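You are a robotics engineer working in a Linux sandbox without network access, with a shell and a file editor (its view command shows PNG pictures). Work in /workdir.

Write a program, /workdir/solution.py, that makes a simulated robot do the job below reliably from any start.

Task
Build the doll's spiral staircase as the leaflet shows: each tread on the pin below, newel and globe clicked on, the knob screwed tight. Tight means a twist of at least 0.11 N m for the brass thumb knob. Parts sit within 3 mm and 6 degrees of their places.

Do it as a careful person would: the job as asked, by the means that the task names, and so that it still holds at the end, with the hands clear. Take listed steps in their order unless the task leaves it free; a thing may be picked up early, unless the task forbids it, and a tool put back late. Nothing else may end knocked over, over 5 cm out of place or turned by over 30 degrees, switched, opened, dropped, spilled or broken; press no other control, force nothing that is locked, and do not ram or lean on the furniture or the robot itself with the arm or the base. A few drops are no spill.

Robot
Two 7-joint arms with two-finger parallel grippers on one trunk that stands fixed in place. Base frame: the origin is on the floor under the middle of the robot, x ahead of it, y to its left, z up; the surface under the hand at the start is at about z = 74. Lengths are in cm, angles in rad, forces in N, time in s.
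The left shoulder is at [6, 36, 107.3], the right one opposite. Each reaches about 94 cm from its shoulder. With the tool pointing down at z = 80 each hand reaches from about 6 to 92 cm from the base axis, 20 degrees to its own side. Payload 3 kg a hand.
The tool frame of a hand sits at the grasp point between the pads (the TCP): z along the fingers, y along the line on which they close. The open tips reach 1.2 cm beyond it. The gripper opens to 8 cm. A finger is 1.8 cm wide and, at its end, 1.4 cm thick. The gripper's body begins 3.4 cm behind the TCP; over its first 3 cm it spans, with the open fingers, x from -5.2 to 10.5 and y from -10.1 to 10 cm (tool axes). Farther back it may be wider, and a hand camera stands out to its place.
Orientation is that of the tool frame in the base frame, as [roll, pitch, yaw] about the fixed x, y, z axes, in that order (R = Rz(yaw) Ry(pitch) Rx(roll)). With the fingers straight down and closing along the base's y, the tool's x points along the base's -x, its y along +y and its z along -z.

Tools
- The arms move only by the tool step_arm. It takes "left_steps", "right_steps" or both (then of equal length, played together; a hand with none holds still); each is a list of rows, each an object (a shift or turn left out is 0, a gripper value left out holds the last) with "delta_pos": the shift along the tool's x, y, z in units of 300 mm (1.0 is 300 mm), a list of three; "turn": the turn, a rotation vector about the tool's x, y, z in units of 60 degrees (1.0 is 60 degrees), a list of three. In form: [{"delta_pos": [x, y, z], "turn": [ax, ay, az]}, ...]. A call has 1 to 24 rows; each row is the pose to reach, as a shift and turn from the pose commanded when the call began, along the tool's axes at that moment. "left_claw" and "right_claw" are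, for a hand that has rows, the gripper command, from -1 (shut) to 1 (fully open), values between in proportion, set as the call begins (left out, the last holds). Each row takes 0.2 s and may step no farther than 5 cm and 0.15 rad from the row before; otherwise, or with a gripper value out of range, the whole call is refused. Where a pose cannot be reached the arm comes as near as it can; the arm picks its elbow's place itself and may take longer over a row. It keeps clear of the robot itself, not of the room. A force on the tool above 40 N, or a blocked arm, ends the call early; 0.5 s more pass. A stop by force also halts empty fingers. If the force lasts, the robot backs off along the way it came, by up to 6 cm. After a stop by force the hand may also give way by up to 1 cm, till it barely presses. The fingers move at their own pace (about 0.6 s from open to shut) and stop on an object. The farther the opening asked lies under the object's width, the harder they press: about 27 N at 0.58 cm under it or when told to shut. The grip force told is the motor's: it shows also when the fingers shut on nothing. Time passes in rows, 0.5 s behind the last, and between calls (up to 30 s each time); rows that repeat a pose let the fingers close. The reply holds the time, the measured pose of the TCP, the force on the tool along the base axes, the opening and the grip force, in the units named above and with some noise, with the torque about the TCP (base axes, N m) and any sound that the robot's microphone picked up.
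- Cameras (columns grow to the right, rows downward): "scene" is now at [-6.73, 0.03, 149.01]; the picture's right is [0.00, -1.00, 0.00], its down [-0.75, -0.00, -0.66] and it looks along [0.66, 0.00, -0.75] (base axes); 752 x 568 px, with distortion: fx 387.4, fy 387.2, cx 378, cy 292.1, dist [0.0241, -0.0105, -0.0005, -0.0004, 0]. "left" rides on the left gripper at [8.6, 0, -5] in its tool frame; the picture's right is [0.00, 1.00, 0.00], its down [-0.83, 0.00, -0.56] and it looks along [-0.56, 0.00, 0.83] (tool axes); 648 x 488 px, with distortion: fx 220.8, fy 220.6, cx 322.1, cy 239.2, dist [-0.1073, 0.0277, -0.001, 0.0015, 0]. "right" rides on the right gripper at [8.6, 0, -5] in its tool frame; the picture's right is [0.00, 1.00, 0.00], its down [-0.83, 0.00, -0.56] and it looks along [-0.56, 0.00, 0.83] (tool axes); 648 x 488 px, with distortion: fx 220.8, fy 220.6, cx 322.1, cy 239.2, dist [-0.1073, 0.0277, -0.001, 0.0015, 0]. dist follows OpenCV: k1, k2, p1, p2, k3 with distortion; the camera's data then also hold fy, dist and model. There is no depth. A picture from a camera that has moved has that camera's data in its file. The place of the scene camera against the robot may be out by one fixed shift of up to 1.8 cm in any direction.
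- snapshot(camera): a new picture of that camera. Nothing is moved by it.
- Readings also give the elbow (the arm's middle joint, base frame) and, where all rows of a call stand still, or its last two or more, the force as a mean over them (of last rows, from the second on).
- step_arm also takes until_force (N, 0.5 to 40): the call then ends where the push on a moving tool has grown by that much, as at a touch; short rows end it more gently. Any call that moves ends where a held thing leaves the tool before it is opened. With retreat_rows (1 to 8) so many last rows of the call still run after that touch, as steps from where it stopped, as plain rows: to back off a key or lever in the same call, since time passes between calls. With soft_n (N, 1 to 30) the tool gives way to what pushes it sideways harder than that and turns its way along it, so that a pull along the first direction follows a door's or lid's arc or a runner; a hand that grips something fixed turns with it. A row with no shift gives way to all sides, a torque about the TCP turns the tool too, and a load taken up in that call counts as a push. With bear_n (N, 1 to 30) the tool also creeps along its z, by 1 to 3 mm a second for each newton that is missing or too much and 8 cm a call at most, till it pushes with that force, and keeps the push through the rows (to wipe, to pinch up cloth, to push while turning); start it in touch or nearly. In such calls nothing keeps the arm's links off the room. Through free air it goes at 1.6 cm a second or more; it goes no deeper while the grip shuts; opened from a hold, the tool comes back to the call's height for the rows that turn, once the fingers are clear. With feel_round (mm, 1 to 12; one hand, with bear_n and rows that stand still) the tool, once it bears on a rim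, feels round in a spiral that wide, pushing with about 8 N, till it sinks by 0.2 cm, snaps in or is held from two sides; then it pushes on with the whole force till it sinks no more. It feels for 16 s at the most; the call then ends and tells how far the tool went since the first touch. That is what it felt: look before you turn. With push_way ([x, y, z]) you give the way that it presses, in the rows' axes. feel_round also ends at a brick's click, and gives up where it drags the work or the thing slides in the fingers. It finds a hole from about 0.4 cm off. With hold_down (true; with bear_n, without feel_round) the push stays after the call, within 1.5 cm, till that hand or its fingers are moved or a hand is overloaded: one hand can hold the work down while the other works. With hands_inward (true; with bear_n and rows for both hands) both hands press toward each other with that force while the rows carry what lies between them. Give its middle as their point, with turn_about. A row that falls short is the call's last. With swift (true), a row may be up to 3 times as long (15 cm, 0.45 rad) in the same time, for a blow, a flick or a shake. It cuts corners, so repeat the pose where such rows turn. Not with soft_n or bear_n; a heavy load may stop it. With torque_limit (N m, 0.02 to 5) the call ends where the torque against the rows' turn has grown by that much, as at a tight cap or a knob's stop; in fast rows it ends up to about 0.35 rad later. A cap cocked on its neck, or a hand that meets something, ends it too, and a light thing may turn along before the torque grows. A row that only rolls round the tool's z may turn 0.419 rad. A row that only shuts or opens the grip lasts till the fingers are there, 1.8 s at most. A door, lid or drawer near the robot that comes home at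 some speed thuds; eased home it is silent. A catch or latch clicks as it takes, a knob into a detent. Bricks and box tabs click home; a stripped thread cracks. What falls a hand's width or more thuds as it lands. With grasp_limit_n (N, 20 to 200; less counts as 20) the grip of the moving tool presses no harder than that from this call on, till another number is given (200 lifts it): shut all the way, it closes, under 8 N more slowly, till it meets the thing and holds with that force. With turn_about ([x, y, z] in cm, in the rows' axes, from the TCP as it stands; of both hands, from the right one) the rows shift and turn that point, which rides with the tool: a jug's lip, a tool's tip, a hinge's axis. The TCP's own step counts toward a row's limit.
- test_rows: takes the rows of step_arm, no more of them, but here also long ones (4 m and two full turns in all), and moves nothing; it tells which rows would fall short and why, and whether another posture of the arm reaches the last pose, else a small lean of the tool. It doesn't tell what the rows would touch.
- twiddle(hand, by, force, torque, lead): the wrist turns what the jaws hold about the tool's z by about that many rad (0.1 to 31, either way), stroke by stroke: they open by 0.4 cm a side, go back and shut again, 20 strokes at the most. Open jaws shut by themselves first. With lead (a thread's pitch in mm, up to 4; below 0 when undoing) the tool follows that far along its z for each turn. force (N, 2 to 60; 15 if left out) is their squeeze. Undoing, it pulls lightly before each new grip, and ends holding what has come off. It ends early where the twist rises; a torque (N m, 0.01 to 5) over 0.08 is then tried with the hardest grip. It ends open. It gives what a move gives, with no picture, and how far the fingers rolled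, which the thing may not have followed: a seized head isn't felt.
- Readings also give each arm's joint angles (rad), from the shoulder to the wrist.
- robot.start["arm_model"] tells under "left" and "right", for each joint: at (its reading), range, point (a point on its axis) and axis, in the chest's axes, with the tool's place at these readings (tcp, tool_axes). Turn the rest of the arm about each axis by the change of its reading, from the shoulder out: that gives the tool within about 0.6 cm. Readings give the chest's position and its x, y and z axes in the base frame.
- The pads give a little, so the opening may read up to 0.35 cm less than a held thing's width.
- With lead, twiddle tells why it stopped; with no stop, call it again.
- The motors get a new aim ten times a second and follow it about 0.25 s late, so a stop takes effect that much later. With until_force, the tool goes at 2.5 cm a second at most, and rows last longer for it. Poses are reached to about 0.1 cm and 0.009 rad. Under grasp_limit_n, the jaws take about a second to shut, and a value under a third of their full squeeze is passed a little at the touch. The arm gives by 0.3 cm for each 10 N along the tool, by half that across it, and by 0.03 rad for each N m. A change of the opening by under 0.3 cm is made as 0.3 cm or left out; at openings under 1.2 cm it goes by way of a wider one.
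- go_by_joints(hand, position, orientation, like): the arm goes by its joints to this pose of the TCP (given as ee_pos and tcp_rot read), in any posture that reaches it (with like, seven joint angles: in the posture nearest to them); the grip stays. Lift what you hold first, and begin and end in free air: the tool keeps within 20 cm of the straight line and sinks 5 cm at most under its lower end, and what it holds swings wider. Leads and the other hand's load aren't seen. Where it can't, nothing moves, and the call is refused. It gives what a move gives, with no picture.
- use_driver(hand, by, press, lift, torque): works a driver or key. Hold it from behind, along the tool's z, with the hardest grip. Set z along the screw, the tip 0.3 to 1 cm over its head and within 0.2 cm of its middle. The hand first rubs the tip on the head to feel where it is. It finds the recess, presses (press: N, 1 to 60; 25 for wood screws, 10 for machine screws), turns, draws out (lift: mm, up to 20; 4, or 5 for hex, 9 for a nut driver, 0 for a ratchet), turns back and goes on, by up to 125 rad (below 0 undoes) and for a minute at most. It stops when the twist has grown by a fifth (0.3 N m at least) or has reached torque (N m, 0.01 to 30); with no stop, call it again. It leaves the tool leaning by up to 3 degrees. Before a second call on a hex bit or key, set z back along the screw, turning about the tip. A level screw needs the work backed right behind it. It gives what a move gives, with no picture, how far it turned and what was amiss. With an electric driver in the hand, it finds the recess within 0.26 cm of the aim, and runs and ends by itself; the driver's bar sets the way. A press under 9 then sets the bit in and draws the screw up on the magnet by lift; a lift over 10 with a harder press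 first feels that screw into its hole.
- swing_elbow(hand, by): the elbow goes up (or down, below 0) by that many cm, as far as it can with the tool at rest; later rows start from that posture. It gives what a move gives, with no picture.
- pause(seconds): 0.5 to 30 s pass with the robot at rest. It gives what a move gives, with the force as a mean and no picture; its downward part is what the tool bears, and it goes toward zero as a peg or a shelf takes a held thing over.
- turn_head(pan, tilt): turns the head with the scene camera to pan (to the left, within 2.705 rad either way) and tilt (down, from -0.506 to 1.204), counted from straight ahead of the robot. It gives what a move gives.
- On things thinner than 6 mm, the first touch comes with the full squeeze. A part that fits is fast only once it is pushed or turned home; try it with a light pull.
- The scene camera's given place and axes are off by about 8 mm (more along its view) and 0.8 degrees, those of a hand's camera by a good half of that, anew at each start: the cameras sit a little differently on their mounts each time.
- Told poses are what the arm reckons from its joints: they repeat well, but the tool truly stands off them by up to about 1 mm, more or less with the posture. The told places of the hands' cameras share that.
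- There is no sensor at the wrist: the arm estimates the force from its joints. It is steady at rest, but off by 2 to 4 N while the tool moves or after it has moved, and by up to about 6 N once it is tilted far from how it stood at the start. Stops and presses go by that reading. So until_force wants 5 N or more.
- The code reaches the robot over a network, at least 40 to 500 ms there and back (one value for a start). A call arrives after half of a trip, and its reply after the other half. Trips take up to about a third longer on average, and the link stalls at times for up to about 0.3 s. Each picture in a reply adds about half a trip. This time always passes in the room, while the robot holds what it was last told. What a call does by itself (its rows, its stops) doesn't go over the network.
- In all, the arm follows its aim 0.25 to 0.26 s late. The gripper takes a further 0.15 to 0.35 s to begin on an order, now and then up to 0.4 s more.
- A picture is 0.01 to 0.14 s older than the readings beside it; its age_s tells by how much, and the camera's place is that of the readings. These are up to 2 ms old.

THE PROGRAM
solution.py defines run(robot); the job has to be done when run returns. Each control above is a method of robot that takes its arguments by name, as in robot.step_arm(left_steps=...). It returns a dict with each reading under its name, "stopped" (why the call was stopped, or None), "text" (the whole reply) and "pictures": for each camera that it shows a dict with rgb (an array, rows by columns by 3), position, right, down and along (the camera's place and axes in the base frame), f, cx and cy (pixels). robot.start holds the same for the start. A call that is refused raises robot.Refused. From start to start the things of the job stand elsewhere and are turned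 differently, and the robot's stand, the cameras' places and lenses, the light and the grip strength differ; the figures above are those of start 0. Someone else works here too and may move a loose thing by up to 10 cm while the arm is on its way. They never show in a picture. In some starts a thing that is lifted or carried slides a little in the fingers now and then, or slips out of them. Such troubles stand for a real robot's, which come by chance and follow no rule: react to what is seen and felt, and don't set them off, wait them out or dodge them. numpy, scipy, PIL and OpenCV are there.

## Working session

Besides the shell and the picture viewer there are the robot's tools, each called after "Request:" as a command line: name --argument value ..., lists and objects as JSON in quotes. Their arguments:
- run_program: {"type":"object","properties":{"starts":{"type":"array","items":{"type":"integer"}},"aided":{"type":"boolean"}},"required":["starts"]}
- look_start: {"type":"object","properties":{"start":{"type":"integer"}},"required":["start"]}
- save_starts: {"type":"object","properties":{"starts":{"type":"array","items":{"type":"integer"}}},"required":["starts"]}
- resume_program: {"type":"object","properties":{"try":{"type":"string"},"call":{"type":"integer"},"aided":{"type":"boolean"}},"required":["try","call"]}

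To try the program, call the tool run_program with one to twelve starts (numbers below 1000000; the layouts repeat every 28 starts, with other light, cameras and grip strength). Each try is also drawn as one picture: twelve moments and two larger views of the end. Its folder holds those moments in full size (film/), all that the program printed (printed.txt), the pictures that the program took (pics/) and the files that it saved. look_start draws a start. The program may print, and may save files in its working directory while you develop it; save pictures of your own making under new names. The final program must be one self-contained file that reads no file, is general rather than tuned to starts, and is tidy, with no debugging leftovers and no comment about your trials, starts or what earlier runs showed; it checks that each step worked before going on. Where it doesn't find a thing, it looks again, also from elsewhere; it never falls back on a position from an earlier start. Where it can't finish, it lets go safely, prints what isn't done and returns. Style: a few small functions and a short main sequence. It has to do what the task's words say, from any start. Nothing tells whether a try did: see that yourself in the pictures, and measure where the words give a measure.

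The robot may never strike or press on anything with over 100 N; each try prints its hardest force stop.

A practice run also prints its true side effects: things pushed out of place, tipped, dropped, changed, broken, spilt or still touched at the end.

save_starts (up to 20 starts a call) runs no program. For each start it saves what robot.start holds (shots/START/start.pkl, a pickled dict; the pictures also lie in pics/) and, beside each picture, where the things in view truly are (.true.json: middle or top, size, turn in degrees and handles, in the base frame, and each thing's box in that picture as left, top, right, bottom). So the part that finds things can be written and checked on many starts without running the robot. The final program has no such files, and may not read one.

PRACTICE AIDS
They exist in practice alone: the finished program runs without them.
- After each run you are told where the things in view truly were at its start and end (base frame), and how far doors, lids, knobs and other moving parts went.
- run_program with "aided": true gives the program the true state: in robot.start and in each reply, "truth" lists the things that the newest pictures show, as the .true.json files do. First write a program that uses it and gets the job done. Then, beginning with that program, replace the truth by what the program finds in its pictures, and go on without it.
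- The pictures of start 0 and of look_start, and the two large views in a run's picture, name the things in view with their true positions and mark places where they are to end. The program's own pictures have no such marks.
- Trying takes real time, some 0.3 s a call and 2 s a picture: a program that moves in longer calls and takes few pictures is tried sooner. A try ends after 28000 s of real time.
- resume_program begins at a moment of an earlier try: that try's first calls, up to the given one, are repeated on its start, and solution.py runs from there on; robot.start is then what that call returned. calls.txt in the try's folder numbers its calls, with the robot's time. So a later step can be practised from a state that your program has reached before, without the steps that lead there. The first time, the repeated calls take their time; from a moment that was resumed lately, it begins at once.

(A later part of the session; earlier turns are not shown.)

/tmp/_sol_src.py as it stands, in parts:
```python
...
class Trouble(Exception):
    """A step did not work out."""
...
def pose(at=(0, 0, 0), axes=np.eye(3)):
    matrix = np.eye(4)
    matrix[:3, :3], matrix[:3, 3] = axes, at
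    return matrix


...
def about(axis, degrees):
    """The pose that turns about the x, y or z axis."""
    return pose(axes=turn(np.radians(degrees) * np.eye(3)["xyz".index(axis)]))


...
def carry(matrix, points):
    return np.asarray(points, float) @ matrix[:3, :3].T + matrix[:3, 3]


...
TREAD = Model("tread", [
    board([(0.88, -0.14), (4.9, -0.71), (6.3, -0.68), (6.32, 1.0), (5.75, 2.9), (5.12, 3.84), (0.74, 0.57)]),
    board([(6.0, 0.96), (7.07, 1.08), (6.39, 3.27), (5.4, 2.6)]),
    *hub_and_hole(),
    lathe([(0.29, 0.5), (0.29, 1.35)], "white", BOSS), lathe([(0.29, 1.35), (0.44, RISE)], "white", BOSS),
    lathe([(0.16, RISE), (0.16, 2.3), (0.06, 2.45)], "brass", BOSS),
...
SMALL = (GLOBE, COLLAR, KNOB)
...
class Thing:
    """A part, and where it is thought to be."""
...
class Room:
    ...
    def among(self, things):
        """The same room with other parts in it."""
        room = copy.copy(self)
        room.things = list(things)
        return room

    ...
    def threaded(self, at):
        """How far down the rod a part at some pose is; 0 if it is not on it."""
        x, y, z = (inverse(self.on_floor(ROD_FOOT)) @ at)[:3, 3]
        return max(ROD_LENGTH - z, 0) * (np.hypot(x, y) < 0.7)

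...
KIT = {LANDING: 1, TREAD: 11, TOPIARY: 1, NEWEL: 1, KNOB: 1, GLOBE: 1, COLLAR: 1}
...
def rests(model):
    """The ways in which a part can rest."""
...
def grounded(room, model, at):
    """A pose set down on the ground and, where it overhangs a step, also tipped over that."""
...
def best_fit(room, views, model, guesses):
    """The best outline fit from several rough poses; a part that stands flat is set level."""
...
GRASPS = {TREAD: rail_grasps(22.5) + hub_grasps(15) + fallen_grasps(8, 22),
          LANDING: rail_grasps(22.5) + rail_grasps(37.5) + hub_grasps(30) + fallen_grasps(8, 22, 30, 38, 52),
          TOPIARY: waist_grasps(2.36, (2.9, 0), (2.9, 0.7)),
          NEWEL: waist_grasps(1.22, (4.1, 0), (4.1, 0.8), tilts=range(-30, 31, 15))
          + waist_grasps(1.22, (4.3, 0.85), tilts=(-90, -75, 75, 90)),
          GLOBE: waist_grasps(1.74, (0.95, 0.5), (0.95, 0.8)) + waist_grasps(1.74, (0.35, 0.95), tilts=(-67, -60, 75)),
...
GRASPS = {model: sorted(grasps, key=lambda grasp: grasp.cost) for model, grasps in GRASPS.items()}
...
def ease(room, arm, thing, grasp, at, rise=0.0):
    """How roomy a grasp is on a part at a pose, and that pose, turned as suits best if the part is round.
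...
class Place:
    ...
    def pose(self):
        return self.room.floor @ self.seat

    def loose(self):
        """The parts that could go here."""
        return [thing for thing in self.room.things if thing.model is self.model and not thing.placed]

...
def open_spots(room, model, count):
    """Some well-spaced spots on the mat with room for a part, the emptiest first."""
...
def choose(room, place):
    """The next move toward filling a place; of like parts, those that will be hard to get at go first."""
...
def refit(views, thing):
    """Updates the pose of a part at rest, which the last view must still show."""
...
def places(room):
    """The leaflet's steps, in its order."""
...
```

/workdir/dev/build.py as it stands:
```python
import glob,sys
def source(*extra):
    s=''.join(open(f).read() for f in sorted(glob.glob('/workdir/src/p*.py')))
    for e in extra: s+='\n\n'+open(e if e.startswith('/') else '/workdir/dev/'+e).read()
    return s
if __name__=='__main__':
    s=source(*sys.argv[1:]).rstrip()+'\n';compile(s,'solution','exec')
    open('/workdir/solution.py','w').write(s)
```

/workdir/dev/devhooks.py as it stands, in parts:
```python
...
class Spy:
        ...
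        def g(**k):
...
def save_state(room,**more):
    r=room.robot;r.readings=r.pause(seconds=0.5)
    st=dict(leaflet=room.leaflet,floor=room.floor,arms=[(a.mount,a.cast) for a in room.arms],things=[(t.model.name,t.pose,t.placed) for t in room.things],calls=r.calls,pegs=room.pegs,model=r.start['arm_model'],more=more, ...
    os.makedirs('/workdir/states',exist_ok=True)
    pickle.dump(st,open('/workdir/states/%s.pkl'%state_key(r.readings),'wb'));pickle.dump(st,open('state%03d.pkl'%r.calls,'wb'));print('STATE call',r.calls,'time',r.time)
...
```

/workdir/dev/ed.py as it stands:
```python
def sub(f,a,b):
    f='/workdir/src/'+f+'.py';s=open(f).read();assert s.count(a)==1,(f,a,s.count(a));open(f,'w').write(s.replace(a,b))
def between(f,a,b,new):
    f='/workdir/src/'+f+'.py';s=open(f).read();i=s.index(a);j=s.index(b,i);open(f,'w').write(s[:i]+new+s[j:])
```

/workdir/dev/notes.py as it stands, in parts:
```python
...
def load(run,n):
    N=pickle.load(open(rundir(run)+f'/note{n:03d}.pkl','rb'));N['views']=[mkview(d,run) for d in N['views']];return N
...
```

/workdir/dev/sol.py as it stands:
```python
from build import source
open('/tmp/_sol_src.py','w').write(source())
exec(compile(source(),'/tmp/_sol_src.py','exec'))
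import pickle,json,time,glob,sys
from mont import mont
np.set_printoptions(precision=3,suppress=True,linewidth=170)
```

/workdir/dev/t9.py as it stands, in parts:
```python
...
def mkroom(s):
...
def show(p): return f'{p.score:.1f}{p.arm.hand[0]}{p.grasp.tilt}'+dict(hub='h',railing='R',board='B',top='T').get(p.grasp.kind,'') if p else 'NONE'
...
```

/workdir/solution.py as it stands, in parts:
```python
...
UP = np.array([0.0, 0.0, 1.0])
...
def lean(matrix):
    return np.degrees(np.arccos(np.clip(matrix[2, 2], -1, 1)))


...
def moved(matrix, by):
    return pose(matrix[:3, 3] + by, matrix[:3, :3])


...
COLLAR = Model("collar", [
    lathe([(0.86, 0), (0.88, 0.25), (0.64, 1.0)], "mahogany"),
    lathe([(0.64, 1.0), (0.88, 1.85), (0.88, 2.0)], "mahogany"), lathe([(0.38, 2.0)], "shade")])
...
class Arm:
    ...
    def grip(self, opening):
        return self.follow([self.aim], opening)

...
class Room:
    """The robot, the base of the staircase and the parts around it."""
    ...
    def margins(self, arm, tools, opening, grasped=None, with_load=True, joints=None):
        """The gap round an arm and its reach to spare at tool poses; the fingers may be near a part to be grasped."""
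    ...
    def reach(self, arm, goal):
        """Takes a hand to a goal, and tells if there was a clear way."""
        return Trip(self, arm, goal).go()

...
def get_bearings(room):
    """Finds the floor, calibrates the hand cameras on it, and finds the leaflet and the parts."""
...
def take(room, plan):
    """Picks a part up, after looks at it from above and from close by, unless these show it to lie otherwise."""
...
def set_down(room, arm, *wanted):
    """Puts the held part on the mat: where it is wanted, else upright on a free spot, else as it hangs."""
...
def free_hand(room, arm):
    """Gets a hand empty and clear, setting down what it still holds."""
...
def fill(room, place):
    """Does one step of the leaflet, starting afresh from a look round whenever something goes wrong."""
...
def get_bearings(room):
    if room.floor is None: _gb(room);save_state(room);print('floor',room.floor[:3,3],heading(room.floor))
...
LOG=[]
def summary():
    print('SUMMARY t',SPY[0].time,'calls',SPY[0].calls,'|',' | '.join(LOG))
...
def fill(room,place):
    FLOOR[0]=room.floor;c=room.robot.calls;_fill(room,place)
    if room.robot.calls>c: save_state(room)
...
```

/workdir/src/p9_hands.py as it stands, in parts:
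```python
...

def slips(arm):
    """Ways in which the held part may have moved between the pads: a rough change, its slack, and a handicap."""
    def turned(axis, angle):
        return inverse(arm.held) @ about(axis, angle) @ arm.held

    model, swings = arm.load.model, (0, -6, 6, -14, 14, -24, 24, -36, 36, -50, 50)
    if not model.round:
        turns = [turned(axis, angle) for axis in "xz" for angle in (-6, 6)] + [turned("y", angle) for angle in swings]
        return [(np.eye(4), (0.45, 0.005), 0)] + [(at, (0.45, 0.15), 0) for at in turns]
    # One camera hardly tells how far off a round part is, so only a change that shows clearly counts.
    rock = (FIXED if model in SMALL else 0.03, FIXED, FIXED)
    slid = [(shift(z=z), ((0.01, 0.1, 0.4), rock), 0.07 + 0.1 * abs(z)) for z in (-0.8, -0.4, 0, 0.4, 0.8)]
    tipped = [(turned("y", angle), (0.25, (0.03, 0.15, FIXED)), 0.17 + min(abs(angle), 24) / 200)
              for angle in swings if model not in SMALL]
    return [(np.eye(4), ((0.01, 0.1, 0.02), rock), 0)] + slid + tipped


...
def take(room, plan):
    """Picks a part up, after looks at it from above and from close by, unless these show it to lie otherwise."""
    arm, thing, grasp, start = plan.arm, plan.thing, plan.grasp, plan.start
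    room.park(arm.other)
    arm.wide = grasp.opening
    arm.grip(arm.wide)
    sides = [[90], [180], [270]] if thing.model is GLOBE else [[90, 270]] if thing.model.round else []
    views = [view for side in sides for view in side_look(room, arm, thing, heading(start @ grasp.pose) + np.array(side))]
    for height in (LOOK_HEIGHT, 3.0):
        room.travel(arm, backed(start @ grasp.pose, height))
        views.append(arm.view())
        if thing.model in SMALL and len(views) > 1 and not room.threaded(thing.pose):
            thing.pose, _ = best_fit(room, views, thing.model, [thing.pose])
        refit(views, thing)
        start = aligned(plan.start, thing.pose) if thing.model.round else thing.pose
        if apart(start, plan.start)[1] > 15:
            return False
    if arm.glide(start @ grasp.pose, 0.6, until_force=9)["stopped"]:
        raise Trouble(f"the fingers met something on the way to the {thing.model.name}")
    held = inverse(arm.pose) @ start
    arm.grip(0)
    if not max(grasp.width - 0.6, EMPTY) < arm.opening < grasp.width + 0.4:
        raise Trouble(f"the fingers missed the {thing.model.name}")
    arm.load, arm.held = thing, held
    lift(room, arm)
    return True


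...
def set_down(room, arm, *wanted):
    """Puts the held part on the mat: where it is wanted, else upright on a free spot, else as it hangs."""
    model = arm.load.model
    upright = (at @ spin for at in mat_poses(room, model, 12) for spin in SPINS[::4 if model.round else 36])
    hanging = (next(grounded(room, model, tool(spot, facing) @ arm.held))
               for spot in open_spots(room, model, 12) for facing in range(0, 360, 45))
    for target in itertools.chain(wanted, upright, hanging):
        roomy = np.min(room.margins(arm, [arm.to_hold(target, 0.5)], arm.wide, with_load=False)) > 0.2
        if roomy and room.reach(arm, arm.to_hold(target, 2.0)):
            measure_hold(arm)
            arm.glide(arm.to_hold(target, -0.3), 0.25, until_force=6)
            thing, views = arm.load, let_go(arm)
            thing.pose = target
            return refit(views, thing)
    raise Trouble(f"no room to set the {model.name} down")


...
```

```bash
cd /workdir; cat > /tmp/d2.py <<'E'
import sys;sys.path.insert(0,'/workdir/dev')
from t9 import *
L,name,k,r,x,y,h=int(sys.argv[1]),sys.argv[2],*map(int,sys.argv[3:]);model={m.name:m for m in KIT}[name]
room=mkroom(L);steps=list(places(room));room.finished=[Thing(p.model,p.pose) for p in steps]
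place=steps[k]
for p in steps[:k]:
    if p.loose(): t=p.loose()[0];t.pose,t.placed=p.pose,True
    else: room.things.append(Thing(p.model,p.pose,True))
room.things=[t for t in room.things if t.placed or t.model is not model]
rest=rests(model)[r]
at=next(grounded(room,model,pose(carry(room.floor,(x,y,0)))@about('z',h)@rest));th=Thing(model,at);room.things.append(th)
def F(at,rise=0): return ' '.join('%s%s%d:%.1f'%(arm.hand[0],g.kind[0],g.tilt,a) for g in GRASPS[model] for arm in room.arms for a in [ease(room,arm,th,g,at,rise)[0]] if a>-9)
print('start',F(at));print('place',F(place.pose,place.rise+1))
for s in open_spots(room,model,5):
  print('spot',(s-room.floor[:3,3]).round(), 'upright',F(pose(s),1))
  for a in range(0,360,90): print('   ',a,F(pose(s)@about('z',a)@rest,1))
E
export OMP_NUM_THREADS=1; python /tmp/d2.py 13 newel 1 1 -14 -30 341 > /tmp/o1 & python /tmp/d2.py 13 topiary 0 1 -14 -30 341 > /tmp/o2; wait; cat /tmp/o1; cat /tmp/o2 | cut -c1-260
```

```text
start 
place lw0:2.7 rw0:2.7 lw-15:2.7 rw-15:2.7 lw15:2.7 rw15:2.7 lw0:2.7 rw0:2.7 lw-30:2.7 rw-30:2.7 lw30:2.7 rw30:2.7 lw-15:2.8 rw-15:2.8 lw15:2.7 rw15:2.7 lw-30:2.7 rw-30:2.7 lw30:2.7 rw30:2.7 lw75:2.7 rw75:2.7 lw90:1.5 rw90:1.5
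spot [-16.  27.  -1.] upright lw0:2.7 lw-15:2.5 rw-15:1.9 lw15:2.8 rw15:1.9 lw0:2.7 lw-30:1.9 rw-30:2.2 lw30:2.7 rw30:2.2 lw-15:2.7 rw-15:2.0 lw15:2.8 rw15:2.0 lw-30:2.7 rw-30:2.3 lw30:2.7 rw30:2.3
    0 
    90 
    180 
    270 
spot [-16.  -6.  -1.] upright lw0:2.7 rw0:2.7 lw-15:2.7 rw-15:2.8 lw15:2.7 rw15:2.8 lw0:2.7 rw0:2.8 lw-30:2.7 rw-30:2.5 lw30:2.7 rw30:2.8 lw-15:2.7 rw-15:2.8 lw15:2.7 rw15:2.8 lw-30:2.7 rw-30:2.7 lw30:2.7 rw30:2.8 lw75:2.7 rw75:2.7
    0 lw-90:1.5 rw-90:1.6 lw90:1.5 rw90:1.6
    90 rw-75:1.9 lw75:1.8 rw-90:2.4 lw90:2.7
    180 lw-75:1.8 rw-75:1.8 lw75:1.8 rw75:1.8 lw-90:2.7 rw-90:2.7 lw90:2.7 rw90:2.7
    270 lw-75:1.6 rw-75:1.5 rw75:1.8 lw-90:2.7 rw90:2.4
spot [ -6. -30.  -1.] upright rw0:2.2 rw-15:1.8 rw15:2.4 rw0:2.7 rw-30:1.5 rw30:1.5 rw-15:2.4 rw15:2.7 rw-30:2.2 rw30:2.2
    0 
    90 
    180 
    270 
spot [ 0. 30. -1.] upright lw0:2.7 lw-15:2.7 lw15:2.7 lw0:2.7 lw-30:2.7 lw30:2.7 lw-15:2.7 lw15:2.7 lw-30:2.7 lw30:2.7 lw75:1.8
    0 
    90 
    180 lw-75:1.6 lw75:1.6
    270 
spot [-16. -24.  -1.] upright rw0:2.7 lw-15:1.4 rw-15:2.7 lw15:1.4 rw15:2.7 rw0:2.7 lw-30:1.9 rw-30:2.7 lw30:1.6 rw30:2.7 lw-15:1.5 rw-15:2.7 lw15:1.4 rw15:2.8 lw-30:2.0 rw-30:2.7 lw30:1.7 rw30:2.7 lw75:2.0 rw75:2.6
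    0 rw-90:1.6
    90 
    180 lw-75:0.3 rw-75:1.8 lw75:0.3 rw75:1.8 rw90:2.7
    270 rw-75:1.8 rw75:1.8 rw-90:0.9 rw90:1.5
start 
place lw-15:1.1 lw15:1.2 lw-30:1.9 lw-15:1.4 lw15:0.9 lw45:2.2 lw-30:2.0 lw30:1.0 lw-45:1.5 lw45:2.4
spot [-16.  27.  -1.] upright lw0:2.7 lw-15:2.5 rw-15:1.3 lw15:2.7 rw15:1.4 lw0:2.7 lw-30:0.9 rw-30:1.7 lw30:2.7 rw30:1.9 lw-15:2.5 rw-15:1.7 lw15:2.8 rw15:1.7 lw45:1.6 lw-30:1.6 rw-30:2.2 lw30:2.7 rw30:2.0 lw45:1.7 rw45:0.7
    0 lw-90:1.5
    90 
    180 lw90:1.5
    270 lw-60:1.7
spot [-16.  -6.  -1.] upright lw0:2.7 rw0:2.7 lw-15:2.4 rw-15:2.7 lw15:2.7 rw15:2.7 lw0:2.7 rw0:2.7 rw-30:2.1 lw30:1.8 rw30:2.3 lw-15:2.4 rw-15:2.7 lw15:2.7 rw15:2.8 lw45:1.5 lw-30:0.7 rw-30:2.4 lw30:2.1 rw30:2.7 lw60:1.9 lw45:2.0 lw60:2.4
    0 
    90 
    180 
    270 lw-75:2.4 rw-75:2.1 rw75:2.4
spot [ -6. -30.  -1.] upright rw0:1.7 rw-15:1.6 rw15:2.0 rw0:1.9 rw-15:1.6 rw15:2.0 rw-30:1.3
    0 
    90 
    180 
    270 
spot [ 0. 30. -1.] upright lw0:2.7 lw-15:2.7 lw15:2.7 lw0:2.7 lw-30:1.9 lw30:2.0 lw-15:2.7 lw15:2.7 lw45:2.4 lw-30:2.6 lw30:2.6 lw60:1.8 lw45:2.7 lw60:2.2
    0 
    90 lw-90:1.0 lw90:1.6
    180 lw-75:2.1 lw75:1.8
    270 
spot [-16. -24.  -1.] upright rw0:2.7 lw-15:0.9 rw-15:2.7 lw15:0.9 rw15:2.7 rw0:2.7 lw-30:1.5 rw-30:2.2 lw30:1.5 rw30:2.7 lw-15:1.4 rw-15:2.7 lw15:1.4 rw15:2.7 lw45:1.7 rw45:2.7 lw-30:1.8 rw-30:2.2 lw30:1.6 rw30:2.7 lw60:1.7 rw60:2.6 lw45:1.8 rw45:2.7 lw60:1.8
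    0 rw-90:2.0 rw90:1.1
    90 
    180 lw-45:0.9 lw-60:1.4 lw60:1.2 rw-75:2.7 rw75:2.7 rw-90:1.1 rw90:2.7
    270 rw-45:2.1 rw-60:2.7 rw-75:2.2 rw75:2.2
```

```bash
cd /workdir; cat > /tmp/d3.py <<'E'
import sys;sys.path.insert(0,'/workdir/dev')
from t9 import *
L,name,k,r,x,y,h=int(sys.argv[1]),sys.argv[2],*map(int,sys.argv[3:]);model={m.name:m for m in KIT}[name]
room=mkroom(L);steps=list(places(room));room.finished=[Thing(p.model,p.pose) for p in steps]
place=steps[k]
for p in steps[:k]:
    if p.loose(): t=p.loose()[0];t.pose,t.placed=p.pose,True
    else: room.things.append(Thing(p.model,p.pose,True))
room.things=[t for t in room.things if t.placed or t.model is not model]
rest=rests(model)[r]
at=next(grounded(room,model,pose(carry(room.floor,(x,y,0)))@about('z',h)@rest));th=Thing(model,at);room.things.append(th)
def F(room,at,rise=0): return ' '.join('%s%s%d:%.1f'%(arm.hand[0],g.kind[0],g.tilt,a) for g in GRASPS[model] for arm in room.arms for a in [ease(room,arm,th,g,at,rise)[0]] if a>-9)
def near(): print([(t.model.name[:3],(t.middle-room.floor[:3,3])[:2].round().tolist()) for t in room.things if np.linalg.norm(t.middle-th.middle)<22])
print('bare',F(room.among([t for t in room.things if t.placed]),at));near()
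for i in range(4):
  print('start',F(room,at))
  try: p=choose(room,place)
  except Trouble: print('NONE');break
  print(p.thing.model.name,show(p),(p.thing.middle-room.floor[:3,3]).round(),(p.target[:3,3]-room.floor[:3,3]).round());p.thing.pose=p.target;near()
print([(s-room.floor[:3,3])[:2].round().tolist() for s in open_spots(room,TREAD,8)])
E
export OMP_NUM_THREADS=1; python /tmp/d3.py 13 newel 1 1 -14 -30 341 > /tmp/o1 & python /tmp/d3.py 13 topiary 0 1 -14 -30 341 > /tmp/o2; wait; cat /tmp/o1; cat /tmp/o2 | cut -c1-260
```

```text
bare rw-75:1.9 rw75:1.8 rw-90:2.7 rw90:2.7
[('tre', [-15.0, -15.0]), ('tre', [-19.0, -37.0]), ('tre', [-6.0, -19.0]), ('tre', [-8.0, -37.0]), ('tre', [3.0, -21.0]), ('lan', [4.0, -32.0]), ('new', [-14.0, -30.0])]
start 
tread 2.1r15 [-19. -37.   2.] [-12.  26.  -1.]
[('tre', [-15.0, -15.0]), ('tre', [-6.0, -19.0]), ('tre', [-8.0, -37.0]), ('tre', [3.0, -21.0]), ('lan', [4.0, -32.0]), ('new', [-14.0, -30.0])]
start 
NONE
[[-16.0, -6.0]]
bare rw-45:2.0 rw-60:2.7 rw60:1.5 rw-75:2.8 rw75:2.7 rw-90:2.7 rw90:2.7
[('tre', [-15.0, -15.0]), ('tre', [-19.0, -37.0]), ('tre', [-6.0, -19.0]), ('tre', [-8.0, -37.0]), ('tre', [3.0, -21.0]), ('lan', [4.0, -32.0]), ('top', [-14.0, -30.0])]
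start 
tread 2.1r15 [-19. -37.   2.] [-12.  26.  -1.]
[('tre', [-15.0, -15.0]), ('tre', [-6.0, -19.0]), ('tre', [-8.0, -37.0]), ('tre', [3.0, -21.0]), ('lan', [4.0, -32.0]), ('top', [-14.0, -30.0])]
start 
NONE
[]
```

```bash
cd /workdir; cat src/p5_fit.py src/p2_view.py
```

```text
# ---------------------------------------------------------------- fitting a model to pictures

FIXED, WIDE, GOOD_FIT = 1e-4, (8, 6, 4, 3, 2, 2), 0.26


def likeness(rgb, colour):
    """How much white-balanced pixels look like a colour, from 0 to 1."""
    mean, spread = COLOURS[colour]
    logs = np.log(rgb + 3)
    red, blue = logs[..., 0] - logs[..., 1], logs[..., 2] - logs[..., 1]
    return np.exp(-0.5 * (((red - mean[0]) / spread[0]) ** 2 + ((blue - mean[1]) / spread[1]) ** 2))


def finger_boxes(opening):
    """Middle and half size, in the tool's frame, of each finger's tip and root."""
    return [box for side in (-1, 1) for box in (((0, side * (opening / 2 + 0.7), 0.1), (0.95, 0.7, 1.1)),
                                                ((0, side * (opening / 2 + 1.8), -2.3), (1.05, 1.2, 1.3)))]


def in_sight(view, points):
    """Which points lie in the picture and are not hidden by the hand that took it."""
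    seen = view.inside(view.project(points), 4)
    to_tool = inverse(view.tool)
    eye = carry(to_tool, view.eye)
    slope = 1 / (carry(to_tool, points) - eye + 1e-9)
    fingers = [] if view.opening is None else finger_boxes(view.opening)
    for middle, half in fingers + [((0, 0, -13.4), (2.0, 30, 10))]:
        faces = [(np.array(middle) + sign * (np.array(half) + 0.12) - eye) * slope for sign in (-1, 1)]
        enters, leaves = np.minimum(*faces).max(-1), np.maximum(*faces).min(-1)
        seen &= (enters > leaves) | (enters > 1) | (leaves < 0)
    return seen


def outline(view, model, at):
    """Points on the model's visible colour edges, their outward directions and their colours."""
    zoom, spacing = 3, 1.5
    pixels = [view.project(carry(at, corners)) for corners, _ in model.pieces]
    low = np.concatenate(pixels).min(0) - 3
    size = np.minimum(np.concatenate(pixels).max(0) + 3 - low, 500)
    canvas = np.zeros(np.ceil(size[::-1] * zoom).astype(int), np.uint8)
    points, normals, inks = [], [], []
    order = range(len(pixels)) if carry(inverse(at), view.eye)[2] > 0 else reversed(range(len(pixels)))
    for index in order:
        (corners, colour), flat = model.pieces[index], pixels[index]
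        ink = list(COLOURS).index(colour) + 1
        hull = cv2.convexHull(np.float32(flat), returnPoints=False)[:, 0]
        cv2.fillConvexPoly(canvas, np.int32((flat[hull] - low) * zoom * 8), ink, shift=3)
        following = np.roll(hull, -1)
        sides = flat[following] - flat[hull]
        ends = np.cumsum(np.linalg.norm(sides, axis=1))
        along = np.arange(0.5, min(ends[-1], 1500), spacing)
        side = np.searchsorted(ends, along)
        back = ((ends[side] - along) / np.linalg.norm(sides[side], axis=1))[:, None]
        points.append(corners[following[side]] * (1 - back) + corners[hull[side]] * back)
        normals.append(unit(sides[side] @ [[0, -1], [1, 0]]))
        inks.append(np.full(len(side), ink))
    points, normals, inks = (np.concatenate(a) for a in (points, normals, inks))
    spots = view.project(carry(at, points))

    def ink_at(offset):
        cols, rows = np.rint((spots + offset * normals - low) * zoom).astype(int).T
        return canvas[np.clip(rows, 0, len(canvas) - 1), np.clip(cols, 0, canvas.shape[1] - 1)]

    keep = (ink_at(-0.7) == inks) & (ink_at(0.7) != inks) & (ink_at(1.6) != inks)
    keep &= in_sight(view, carry(at, points))
    return points[keep], normals[keep], inks[keep] - 1


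def edges(view, spots, normals, colours, reach):
    """How far out from each spot the edge of its colour lies, in pixels, and how clear it is."""
    offsets = np.arange(-reach - 3, reach + 3.1, 0.5)
    strips = sample(view.smooth, spots[:, None] + offsets[:, None] * normals[:, None])
    tones = strips @ np.float32([[0.25, 0.7, 0.4], [0.25, 0, -0.8], [0.25, -0.7, 0.4]])
    change = np.gradient(tones, 0.5, axis=1)
    slope = np.linalg.norm(change, axis=2) / (0.5 * tones[..., 0] + 25)

    def out(values, pixels):
        return np.roll(values, -int(2 * pixels), 1)[:, 6:-6]

    middle, offsets = out(slope, 0), offsets[6:-6]
    score = (middle >= out(slope, -0.5)) * (middle > out(slope, 0.5)) * np.tanh(middle / 0.15)
    for index in np.unique(colours):
        name, rows = list(COLOURS)[index], colours == index
        fits, darker = likeness(strips[rows], name), out(change[rows, :, 0], 0) > 0
        # A bright background bleeds into a dark part and a glossy rim mirrors it: their colours are read farther in.
        within = np.maximum.reduce([out(fits, -1), out(fits, -1.5), out(fits, -3) * (darker | (name == "yellow"))])
        score[rows] *= (0.1 + 0.9 * within) * (darker if name in HOLES else 1 - 0.6 * out(fits, 1.5))
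        score[rows] *= np.where(darker | (name != "mahogany"), 1, 0.5)
    best = (score * np.exp(-0.5 * (offsets / reach) ** 2)).argmax(1)
    rows = np.arange(len(spots))
    before, peak, after = (slope[rows, best + k] for k in (5, 6, 7))
    fine = np.clip(0.25 * (after - before) / np.maximum(2 * peak - before - after, 1e-6), -0.25, 0.25)
    return offsets[best] + fine, score[rows, best]


def nudged(at, model, change):
    """A pose shifted and turned about the model's middle."""
    middle = carry(at, model.middle)
    axes = turn(change[3:]) @ at[:3, :3]
    return pose(middle + change[:3] - axes @ model.middle, axes)


def fit(views, model, guess, slack=(1.0, 0.3), reaches=(5, 4, 3, 2, 2), tally=np.mean):
    """The pose near a guess at which a model's outline suits the views, and how well (0 to 1).

    `slack` is how far the guess may be off, in cm and rad: one value each, or three.
    """
    stiffness = np.diag(np.concatenate([np.broadcast_to(s, 3) for s in slack]) ** -2.0)
    at, quality = guess, 0.0
    for reach in reaches:
        effects, gaps, weights = [], [], []
        for view in views:
            points, normals, colours = outline(view, model, at)
            if len(points) < 8:
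                continue
            spots = view.project(carry(at, points))
            gap, weight = edges(view, spots, normals, colours, reach)
            shifted = [view.project(carry(nudged(at, model, 1e-3 * way), points)) for way in np.eye(6)]
            effects.append(np.sum((shifted - spots) * normals, 2).T * 1e3)
            gaps.append(gap)
            weights.append(weight)
        if not gaps:
            return guess, 0.0
        effect, gap, weight = (np.concatenate(a) for a in (effects, gaps, weights))
        drift = np.r_[carry(at, model.middle) - carry(guess, model.middle), turn_vector(at[:3, :3] @ guess[:3, :3].T)]
        change = np.zeros(6)
        for tolerance in np.geomspace(0.7 * reach, 0.3 * reach, 5):
            trust = weight / (1 + ((gap - effect @ change) / tolerance) ** 2) ** 2 / reach
            change = np.linalg.solve(effect.T * trust @ effect + stiffness, effect.T * trust @ gap - stiffness @ drift)
        at = nudged(at, model, change)
        quality = tally(weight / (1 + (gap - effect @ change) ** 4))
    return at, quality


# ---------------------------------------------------------------- pictures

CAMERA = np.array([8.6, 0, -5])


class View:
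    """A picture, its camera and the pose of the hand that took it."""

    def __init__(self, picture, hand=None, tool_pose=None, opening=8.0):
        self.rgb = np.asarray(picture["rgb"], np.float32)
        self.hand, self.tool, self.opening = hand, tool_pose, opening
        self.focus = np.array([picture["f"], picture.get("fy", picture["f"])])
        self.centre = np.array([picture["cx"], picture["cy"]])
        self.dist = np.array(picture.get("dist", np.zeros(5)), float)
        u, _, vt = np.linalg.svd(np.c_[picture["right"], picture["down"], picture["along"]])
        self.told = self.camera = pose(carry(tool_pose, CAMERA) if hand else picture["position"], u @ vt)

    def correct(self, mount):
        """Applies the error of the camera's mount: a shift and a turn."""
        self.camera = self.told @ pose(mount[:3], turn(mount[3:]))
        return self

    def balance(self, cast):
        """Takes the camera's colour cast out of a lightly smoothed copy."""
        self.smooth = cv2.GaussianBlur(self.rgb / np.float32(cast), (0, 0), 0.6)
        return self

    def from_tool(self, frame=np.eye(4)):
        """The same view in a frame that rides on its tool, where a held part stands still."""
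        view = copy.copy(self)
        view.camera, view.tool = inverse(self.tool @ frame) @ self.camera, inverse(frame)
        return view

    @property
    def eye(self):
        return self.camera[:3, 3]

    def project(self, points):
        local = (np.asarray(points, float) - self.eye) @ self.camera[:3, :3]
        depth = np.maximum(local[..., 2], 0.3)
        x, y = np.clip(local[..., 0] / depth, -3, 3), np.clip(local[..., 1] / depth, -3, 3)
        k1, k2, p1, p2, k3 = self.dist
        r = x * x + y * y
        gain = 1 + r * (k1 + r * (k2 + r * k3))
        bent = (x * gain + 2 * p1 * x * y + p2 * (r + 2 * x * x),
                y * gain + 2 * p2 * x * y + p1 * (r + 2 * y * y))
        return np.stack(bent, -1) * self.focus + self.centre

    def rays(self, pixels):
        flat = ((np.asarray(pixels, float) - self.centre) / self.focus).reshape(-1, 1, 2)
        xy = cv2.undistortPointsIter(flat, np.eye(3), self.dist, None, None, (3, 30, 1e-9))
        return unit(np.c_[xy[:, 0], np.ones(len(xy))] @ self.camera[:3, :3].T)

    def on_level(self, pixels, z):
        rays = self.rays(pixels)
        return self.eye + rays * (z - self.eye[2]) / np.minimum(rays[:, 2:], -1e-3)

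    def inside(self, pixels, margin=0):
        size = np.array(self.rgb.shape[1::-1]) - 1
        return np.all((pixels >= margin) & (pixels <= size - margin), -1)


def sample(image, pixels):
    """Values of an image at a 2-d array of places; 0 outside it."""
    return cv2.remap(image, pixels.astype(np.float32), None, cv2.INTER_LINEAR)


def plan_view(view, image, frame, half, step):
    """An image laid flat on the x-y plane of a frame; rows run along its x."""
    x, y = np.meshgrid(*(np.arange(-h, h + step / 2, step) for h in half), indexing="ij")
    return sample(image, view.project(carry(frame, np.stack([x, y, 0 * x], -1))))
```

```bash
cd /workdir; cat > /tmp/e3.py <<'E'
import sys;sys.path.insert(0,'/workdir/dev')
from ed import *
sub('p9_hands','''def slips(arm):''','''def locate(room, views, thing):
    """Updates the pose of a loose part; a small one may have rolled any way round."""
    if thing.model in SMALL and len(views) > 1 and not room.threaded(thing.pose):
        thing.pose, _ = best_fit(room, views, thing.model, [thing.pose])
    refit(views, thing)


def slips(arm):''')
sub('p9_hands','''        if thing.model in SMALL and len(views) > 1 and not room.threaded(thing.pose):
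            thing.pose, _ = best_fit(room, views, thing.model, [thing.pose])
        refit(views, thing)
        start =''','''        locate(room, views, thing)
        start =''')
sub('p9_hands','''            return refit(views, thing)
    raise Trouble(f"no room''','''            return locate(room, views, thing)
    raise Trouble(f"no room''')
E
python /tmp/e3.py; export OMP_NUM_THREADS=1; (python dev/t9.py 1 8 9 11 15 16 18 > /tmp/t9a.txt 2>&1 &  python dev/t9.py 19 22 24 26 27 17 2 > /tmp/t9b.txt 2>&1; wait); cat /tmp/t9a.txt /tmp/t9b.txt
```

```text
1 [60.4  2. ] top:2.5l0 new:2.7l0  0:2.4r55 1:2.4r55 2:2.4l55 3:2.4l55 4:2.4l55 5:2.4r55 6:2.4r55 7:2.3r55 8:2.2l45 9:2.7l30 10:2.3l30 11:2.6r30 col:2.1l0 knob:2.1r0 14
8 [60.4 -3. ] top:2.5l0 new:2.7l0  0:2.4r55 1:2.4r55 2:2.4l55 3:2.2l55 4:2.3r55 5:2.4l55 6:2.3r55 7:2.3r55 8:2.4r45 9:2.7l30 10:2.7l30 11:2.7r30 col:2.1l0 knob:2.1l0 16
9 [55.4 -8. ] top:2.7l0 new:2.7l0  0:2.4r55 1:2.5r55 2:2.4l55 3:2.3l55 4:2.4r55 5:2.4l55 6:2.4r55 7:2.3r55 8:2.5r45 9:2.5l15 10:2.5l15 11:2.7r30 col:2.1r0 knob:2.1l0 16
11 [70.4 -8. ] top:1.1l-15 new:2.7l0  0:(tre2.4r15)2.4r55 1:2.4r55 2:2.3l55 3:1.7l55 4:2.4r55 5:1.6l65 6:1.5l55 7:2.3r55 8:2.5r45 9:2.6r30 10:2.5r0 11:2.6r45 col:1.6r15 knob:2.3r0 38
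15 [65.4  2. ] top:(top2.0r0)2.0l0 new:2.7l0  0:(tre2.4r30)2.4r55 1:2.4r55 2:2.4l55 3:2.4l55 4:2.0l55 5:2.4l55 6:2.2l55 7:2.2r55 8:2.5r45 9:2.6r30 10:2.7l30 11:2.5r15 col:2.1l0 knob:2.1l0 40
16 [65.4 -8. ] top:1.3r15 new:2.7l0  0:2.5r65 1:2.4r55 2:2.4l55 3:2.1l55 4:2.1r55 5:2.3l65 6:1.9r55 7:1.8r45 8:2.2r30 9:2.5r30 10:2.5l15 11:2.7r30 col:2.1r0 knob:2.2r0 26
18 [70.4 -8. ] top:1.1l-15 new:2.7l0  0:(tre2.4r30)2.4r55 1:2.4r55 2:2.3r55 3:1.7l55 4:2.1r55 5:2.1r55 6:2.4l65 7:2.3r55 8:2.2r30 9:2.6r30 10:2.5l30 11:2.6r30 col:1.1r-15 knob:2.3r0 31
19 [65.4  2. ] top:1.7l0 new:2.7l0  0:2.0r55 1:2.4r55 2:2.4l55 3:2.4l55 4:2.0l55 5:2.4l55 6:2.4l55 7:1.6r55 8:2.1r30 9:2.6l30 10:2.4r0 11:2.6r30 col:2.1l0 knob:2.2r0 22
22 [70.4  7. ] top:2.1l-15 new:2.7l0  0:2.4r55 1:2.2r55 2:2.3l55 3:2.4l55 4:1.9l55 5:2.2l65 6:2.4l55 7:1.6l55 8:1.9l45 9:2.5l15 10:2.0l45 11:2.4r0 col:2.1l0 knob:1.8l0 24
24 [75.4 -3. ] top:(tre2.1l30)(tre2.1l45)1.6l-30 new:2.7l0  0:2.3r55 1:2.4r55 2:2.3l55 3:1.6l55 4:1.6r55 5:1.2r55 6:2.4l65 7:1.6r55 8:2.4r45 9:2.6l30 10:2.1l0 11:2.3r15 col:1.3r0 knob:1.6r0 50
26 [65.4  2. ] top:2.2l-15 new:2.7l0  0:(tre2.4r30)2.4r55 1:2.3r55 2:2.4l55 3:2.3l55 4:2.0l55 5:2.4l55 6:2.4l55 7:2.3r65 8:2.5r45 9:2.6r30 10:2.4r0 11:2.7r30 col:2.1l0 knob:1.8l0 35
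27 [55.4  7. ] top:2.1l0 new:2.5l0  0:1.8l65 1:2.0r55 2:(tre2.0l0h)2.4r55 3:2.3l55 4:2.5l55 5:2.4l55 6:2.4r55 7:2.3r55 8:2.5r45 9:2.6l30 10:1.9l30 11:2.6r30 col:2.1r0 knob:2.3r0 34
17 [75.4 -8. ] top:(kno0.1l35)1.4l-30 new:2.7l0  0:1.7r45 1:2.4r55 2:2.3r55 3:1.1r45 4:2.1r55 5:1.9r55 6:2.1l65 7:1.8r55 8:2.5l45 9:2.6l30 10:2.0r-15 11:2.5r30 col:1.7r0 knob:(kno1.8l0)1.8r0 43
2 [65.4  2. ] top:(top2.2r15)2.2l-15 new:2.7l0  0:2.4r55 1:2.4r55 2:2.4l55 3:2.3l55 4:2.0l55 5:2.4l55 6:2.4l55 7:2.3r65 8:2.5l55 9:2.5l30 10:2.6l30 11:2.4r15 col:2.1l0 knob:2.1l0 25
```

```bash
cd /workdir; python - <<'E'
import json,glob
f=sorted(glob.glob('shots/3/pics/*.true.json'))[1];T=json.load(open(f))['things'];print(T[0]);print([t['name'] for t in T])
E
grep -n "def true_pose" -A12 dev/data.py; tail -30 runs/033_start105/printed.txt | cut -c1-260; ls runs/033_start105 | head -20; grep -c . runs/033_start105/calls.txt
```

```text
{'name': 'stair tread', 'centre': [36.5, 18.0, 78.7], 'size': [8.1, 4.8, 7.5], 'yaw': -87.0, 'tilt': 0, 'foot_top_z': [74.9, 82.4], 'box': [504, 16, 606, 82]}
['stair tread', 'stair tread', 'stair tread', 'stair tread', 'stair tread', 'stair tread', 'stair tread', 'stair tread', 'stair tread', 'stair tread', 'stair tread', 'wide landing', 'wooden collar', 'tiny bay topiary', 'brass thumb knob', 'newel post']
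16:def true_pose(t):
17-    c={'stair tread':(3.08,1.45,3.75),'wide landing':(3.08,2.55,3.8)}.get(t['name'],(0,0,t['size'][2]/2))
18-    return pose(t['centre'])@about('z',t['yaw'])@shift(*(-np.array(c)))
19-def balanced(views,floor):
20-    for h in HANDS:
21-        vs=[v for v in views if v.hand==h]
22-        if vs:
23-            c=colour_cast(vs,floor)
24-            for v in vs:v.balance(c)
25-    return views
26-def start0():
27-    X=np.load('/workdir/dev/cal_start0.npy');V={}
28-    for run in ('005_start0','006_start0'):
   SWING 493 off [ 0.01 -0.   -0.01  0.    0.01 -0.   -0.  ] q2 0.21 dt 2.2
[87] c497 refit tread at [ 78.51 -23.28  75.  ] [   0.1   -0.6 -104.8] d [ 0.04 -0.01 -0.  ] [ 0.1 -0.6  0. ] q 0.59
[88] c499 refit tread at [ 78.51 -23.29  75.01] [   0.1   -0.7 -104.7] d [-0.   -0.01  0.01] [ 0.1 -0.2  0.1] q 0.57
   SWING 504 off [-0.03  0.04 -0.06  0.02  0.02 -0.07  0.67] q2 0.50 dt 1.4
   STOP 504 go_by_joints stopped (right hand): the held thing left the tool; the commanded pose is now the measured one
   SOUND 504 ['heard: thud']
   TROUBLE c504 the tread has slipped out of the fingers
the tread has slipped out of the fingers; looking again
STOCK c544 lacks [] kno[52.7, -5.2, 75.6]L33 col[56.7, -0.3, 76.0] lan[79.2, -43.4, 78.8] tre[77.6, -22.7, 75.8]L97 tre[69.1, 13.5, 75.7]L98
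   TROUBLE c544 the fingers cannot get at the tread
the fingers cannot get at the tread; looking again
STOCK c584 lacks [] kno[52.7, -5.2, 75.6]L34 col[56.8, -0.3, 76.0] lan[79.2, -43.4, 78.8] tre[77.6, -22.7, 75.8]L97 tre[69.1, 13.5, 75.7]L97
   TROUBLE c584 the fingers cannot get at the tread
the fingers cannot get at the tread; looking again
STOCK c624 lacks [] kno[52.7, -5.2, 75.5]L34 col[56.8, -0.3, 76.0] lan[79.2, -43.5, 78.7] tre[77.6, -22.7, 75.8]L97 tre[69.1, 13.5, 75.8]L97
   TROUBLE c624 the fingers cannot get at the tread
the fingers cannot get at the tread; looking again
STOCK c664 lacks [] kno[52.7, -5.2, 75.5]L34 col[56.8, -0.3, 76.0] lan[79.2, -43.4, 78.8] tre[77.6, -22.7, 75.8]L97 tre[69.0, 13.5, 75.8]L97
   TROUBLE c664 the fingers cannot get at the tread
the fingers cannot get at the tread; looking again
   SWING 703 off [-0.01  0.    0.01 -0.   -0.01  0.    0.01] q2 0.64 dt 2.0
STOCK c705 lacks [] kno[52.7, -5.2, 75.6]L34 col[56.8, -0.3, 76.0] lan[79.2, -43.4, 78.7] tre[77.6, -22.7, 75.8]L97 tre[69.1, 13.6, 75.8]L97
   TROUBLE c705 the fingers cannot get at the tread
the fingers cannot get at the tread; looking again
STOCK c745 lacks [] kno[52.7, -5.2, 75.5]L34 col[56.8, -0.3, 76.0] lan[79.2, -43.5, 78.8] tre[77.6, -22.7, 75.8]L97 tre[69.1, 13.5, 75.7]L97
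   TROUBLE c745 the fingers cannot get at the tread
the fingers cannot get at the tread; looking again
   TROUBLE c745 the tread could not be put in its place
Not done: the tread could not be put in its place. The knob is not tight; not in place: {'landing': 1, 'tread': 2, 'knob': 1, 'collar': 1}
SUMMARY t 1551.6 calls 748 | c356 the tread has slipped out of the fingers | c504 the tread has slipped out of the fingers | c544 the fingers cannot get at the tread | c584 the fingers cannot get at the tread | c624 the fingers cannot get at the tread | c664 t
calls.txt
film
film.png
joints.txt
note001.pkl
note002.pkl
note003.pkl
note004.pkl
note005.pkl
note006.pkl
note007.pkl
note008.pkl
note009.pkl
note010.pkl
note011.pkl
note012.pkl
note013.pkl
note014.pkl
note015.pkl
note016.pkl
748
```

```bash
cd /workdir; ls runs/033_start105 | grep -v -e note -e state; grep -h STOCK runs/03[123]_*/printed.txt | grep -o "kno\[[^]]*\]L[0-9]*" | sort | uniq -c | head -20; grep -h STOCK runs/033_start105/printed.txt | grep -o "^STOCK c[0-9]*\|kno\[[^]]*\]L\?[0-9]*" | paste - - ; ls runs/033_start105/pics | tail -20 | head -4
```

```text
calls.txt
film
film.png
joints.txt
pics
printed.txt
solution.py
views.pkl
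      1 kno[52.6, -5.2, 75.5]L34
      3 kno[52.7, -5.2, 75.5]L34
      2 kno[52.7, -5.2, 75.6]L33
      2 kno[52.7, -5.2, 75.6]L34
      1 kno[52.7, 11.8, 75.7]L40
      1 kno[52.8, 11.8, 75.7]L40
      1 kno[52.9, 12.2, 75.0]L121
      1 kno[53.0, 11.5, 75.7]L42
      1 kno[53.0, 12.1, 75.0]L132
      2 kno[53.0, 12.1, 75.0]L134
      1 kno[58.0, 7.2, 76.1]L94
      1 kno[58.1, 7.3, 76.0]L110
      1 kno[58.5, 7.8, 76.5]L55
      1 kno[58.6, 3.3, 76.5]L60
STOCK c44	kno[52.6, -5.2, 75.5]L34
STOCK c398	kno[52.7, -5.2, 75.6]L33
STOCK c544	kno[52.7, -5.2, 75.6]L33
STOCK c584	kno[52.7, -5.2, 75.6]L34
STOCK c624	kno[52.7, -5.2, 75.5]L34
STOCK c664	kno[52.7, -5.2, 75.5]L34
STOCK c705	kno[52.7, -5.2, 75.6]L34
STOCK c745	kno[52.7, -5.2, 75.5]L34
783_right.json
783_right.png
785_right.json
785_right.png
```

```bash
cd /workdir; for f in runs/03[123]_*/printed.txt; do a=$(grep -h STOCK $f | head -1 | grep -o "[a-z]*\[[^]]*\]L[0-9]*" | tr '\n' ' '); b=$(grep -h STOCK $f | tail -n +2| grep -o "[a-z]*\[[^]]*\]L[0-9]*" | sed 's/\.[0-9]//g' | sort -u | tr '\n' ' '); s=$(echo $f | sed 's/.*start//;s/\/.*//'); echo "$s L$((s%28)) START $a LATER $b"; done
```

```text
40 L12 START lan[81.2, -48.6, 78.6]L9  LATER lan[81, -48, 78]L9 
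42 L14 START kno[53.0, 12.1, 75.0]L132 tre[66.7, 38.3, 78.1]L17 tre[87.9, 29.4, 78.3]L16  LATER kno[52, 12, 75]L121 kno[53, 11, 75]L42 kno[53, 12, 75]L134 kno[58, 3, 76]L60 kno[58, 7, 76]L110 kno[58, 7, 76]L55 kno[58, 7, 76]L94 top[60, 5, 76]L91 tre[66, 38, 78]L17 tre[87, 29, 78]L15 tre[87, 29, 78]L16 tre[88, 29, 78]L16 
48 L20 START  LATER top[88, -15, 75]L89 
51 L23 START tre[43.8, 43.1, 78.3]L15  LATER 
53 L25 START tre[59.8, 32.7, 78.4]L15  LATER 
58 L2 START  LATER 
59 L3 START  LATER 
63 L7 START tre[69.9, 43.2, 78.2]L15  LATER tre[69, 43, 78]L15 
68 L12 START lan[81.2, -48.5, 78.5]L9  LATER glo[87, -9, 74]L78 glo[87, -9, 74]L84 glo[87, -9, 75]L78 lan[81, -48, 78]L9 
70 L14 START kno[52.8, 11.8, 75.7]L40 tre[66.7, 38.3, 78.2]L17 tre[87.9, 29.4, 78.3]L15  LATER kno[52, 11, 75]L40 tre[66, 38, 78]L17 tre[87, 29, 78]L15 
73 L17 START col[52.4, -7.0, 74.9]L90 lan[88.6, -41.1, 78.3]L10  LATER col[52, -7, 74]L88 col[52, -7, 74]L89 lan[88, -41, 78]L10 lan[88, -41, 78]L9 
76 L20 START  LATER top[89, 2, 75]L90 top[89, 2, 75]L91 
79 L23 START tre[43.9, 42.9, 78.3]L13  LATER 
81 L25 START tre[59.6, 32.8, 78.4]L14  LATER 
86 L2 START  LATER glo[53, -22, 75]L96 
87 L3 START  LATER 
101 L17 START col[52.4, -6.9, 75.0]L89 lan[88.7, -40.9, 78.3]L9  LATER 
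104 L20 START  LATER 
105 L21 START kno[52.6, -5.2, 75.5]L34 tre[67.2, -48.5, 78.4]L18 tre[54.6, -49.8, 77.8]L24  LATER kno[52, -5, 75]L33 kno[52, -5, 75]L34 tre[69, 13, 75]L97 tre[69, 13, 75]L98 tre[77, -22, 75]L97 
114 L2 START glo[43.0, 11.1, 74.9]L75  LATER glo[43, 11, 74]L71 glo[43, 11, 74]L75 glo[43, 11, 74]L76 glo[43, 11, 74]L77 
88 L4 START tre[46.4, 4.8, 78.1]L18 tre[63.4, 33.0, 78.3]L17  LATER 
90 L6 START tre[48.4, 29.1, 77.9]L18 tre[59.3, 28.0, 78.4]L9  LATER glo[42, 0, 75]L86 glo[57, -10, 83]L4 tre[48, 29, 77]L17 tre[48, 29, 77]L18 tre[48, 29, 78]L18 tre[59, 28, 78]L9 tre[77, 20, 75]L103 tre[77, 20, 75]L104 
96 L12 START lan[81.3, -48.5, 78.5]L9  LATER lan[81, -48, 78]L9 
97 L13 START tre[88.7, 29.3, 78.3]L10  LATER 
```

```bash
cd /workdir; cat > dev/drop.py <<'E'
class Enough(Exception): pass
def odd_truth(robot):
    T={}
    for (n,c),t in robot.truth.items():
        if t.get('tilt',0)>25: T[n,tuple(np.round(c))]=t
    robot.truth.clear()
    return ' '.join(f"{t['name'][-7:]}{t['centre']}L{t['tilt']}" for t in T.values())
def drop(room,place,rng):
    thing=None
    for _ in range(4):
        plan=choose(room,place)
        if not take(room,plan): continue
        if plan.thing.model is not place.model: set_down(room,plan.arm,plan.target);continue
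        arm=plan.arm;start=arm.pose
        for _ in range(12):
            f=rng.uniform(0,.6);h=rng.uniform(3,14)
            goal=moved(start,f*(place.pose-plan.start)[:3,3]*[1,1,0]+h*UP)
            if np.min(room.margins(arm,[goal],arm.opening))>1 and room.reach(arm,goal): break
        print('DROP c%d'%room.robot.calls,place.model.name,(arm.pose@arm.held)[:3,3].round(1));LOG.append('DROP '+place.model.name)
        arm.load=None;arm.grip(plan.grasp.opening);room.robot.pause(seconds=2);room.robot.truth.clear()
        for a in room.arms: free_hand(room,a)
        look_again(room,place);print('TRUE',odd_truth(room.robot));save_state(room)
        return
_put=put
def put(room,plan):
    if plan.thing.model is not COLLAR: return _put(room,plan)
    with contextlib.suppress(Trouble): _put(room,plan)
    plan.thing.placed=True;plan.thing.pose=plan.place.pose
_look=look_again;LOOKS=[0]
def look_again(room,place):
    LOOKS[0]+=1
    if LOOKS[0]>3: raise Enough()
    _look(room,place)
def run(robot):
    rng=np.random.default_rng(int(abs(robot.start['left_ee_pos'][1]*100+robot.start['right_ee_pos'][0]*10000)))
    robot=Spy(robot);room=Room(robot);get_bearings(room);steps=list(places(room));room.finished=[Thing(p.model,p.pose) for p in steps]
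    first=[[('d',0)],[('d',1)],[('',1),('d',2)]][rng.integers(3)];last=[('d',15 if rng.random()<.35 else 16)]
    for what,k in first+[('d',3),('d',4 if rng.random()<.7 else 14)]+last:
        LOOKS[0]=0;place=steps[k]
        try:
            if what: drop(room,place,rng)
            if k==14: place=steps[4]
            fill(room,place)
            t=[t for t in room.things if not t.placed and not t.model.round and lean(t.pose)>40];LOG.append('OK'+' but lying'*len(t))
        except (Trouble,Enough):
            LOG.append('GAVE UP')
            for a in room.arms:
                with contextlib.suppress(Trouble): free_hand(room,a)
            if k==1 and first[-1][1]==2 or k==3: break
        if robot.time>1500: break
    summary()
E
python dev/build.py devhooks.py drop.py; grep -n "def run" solution.py
```

```text
704:    def run(self, *corners):
1910:def run(robot):
2024:def run(robot):
```

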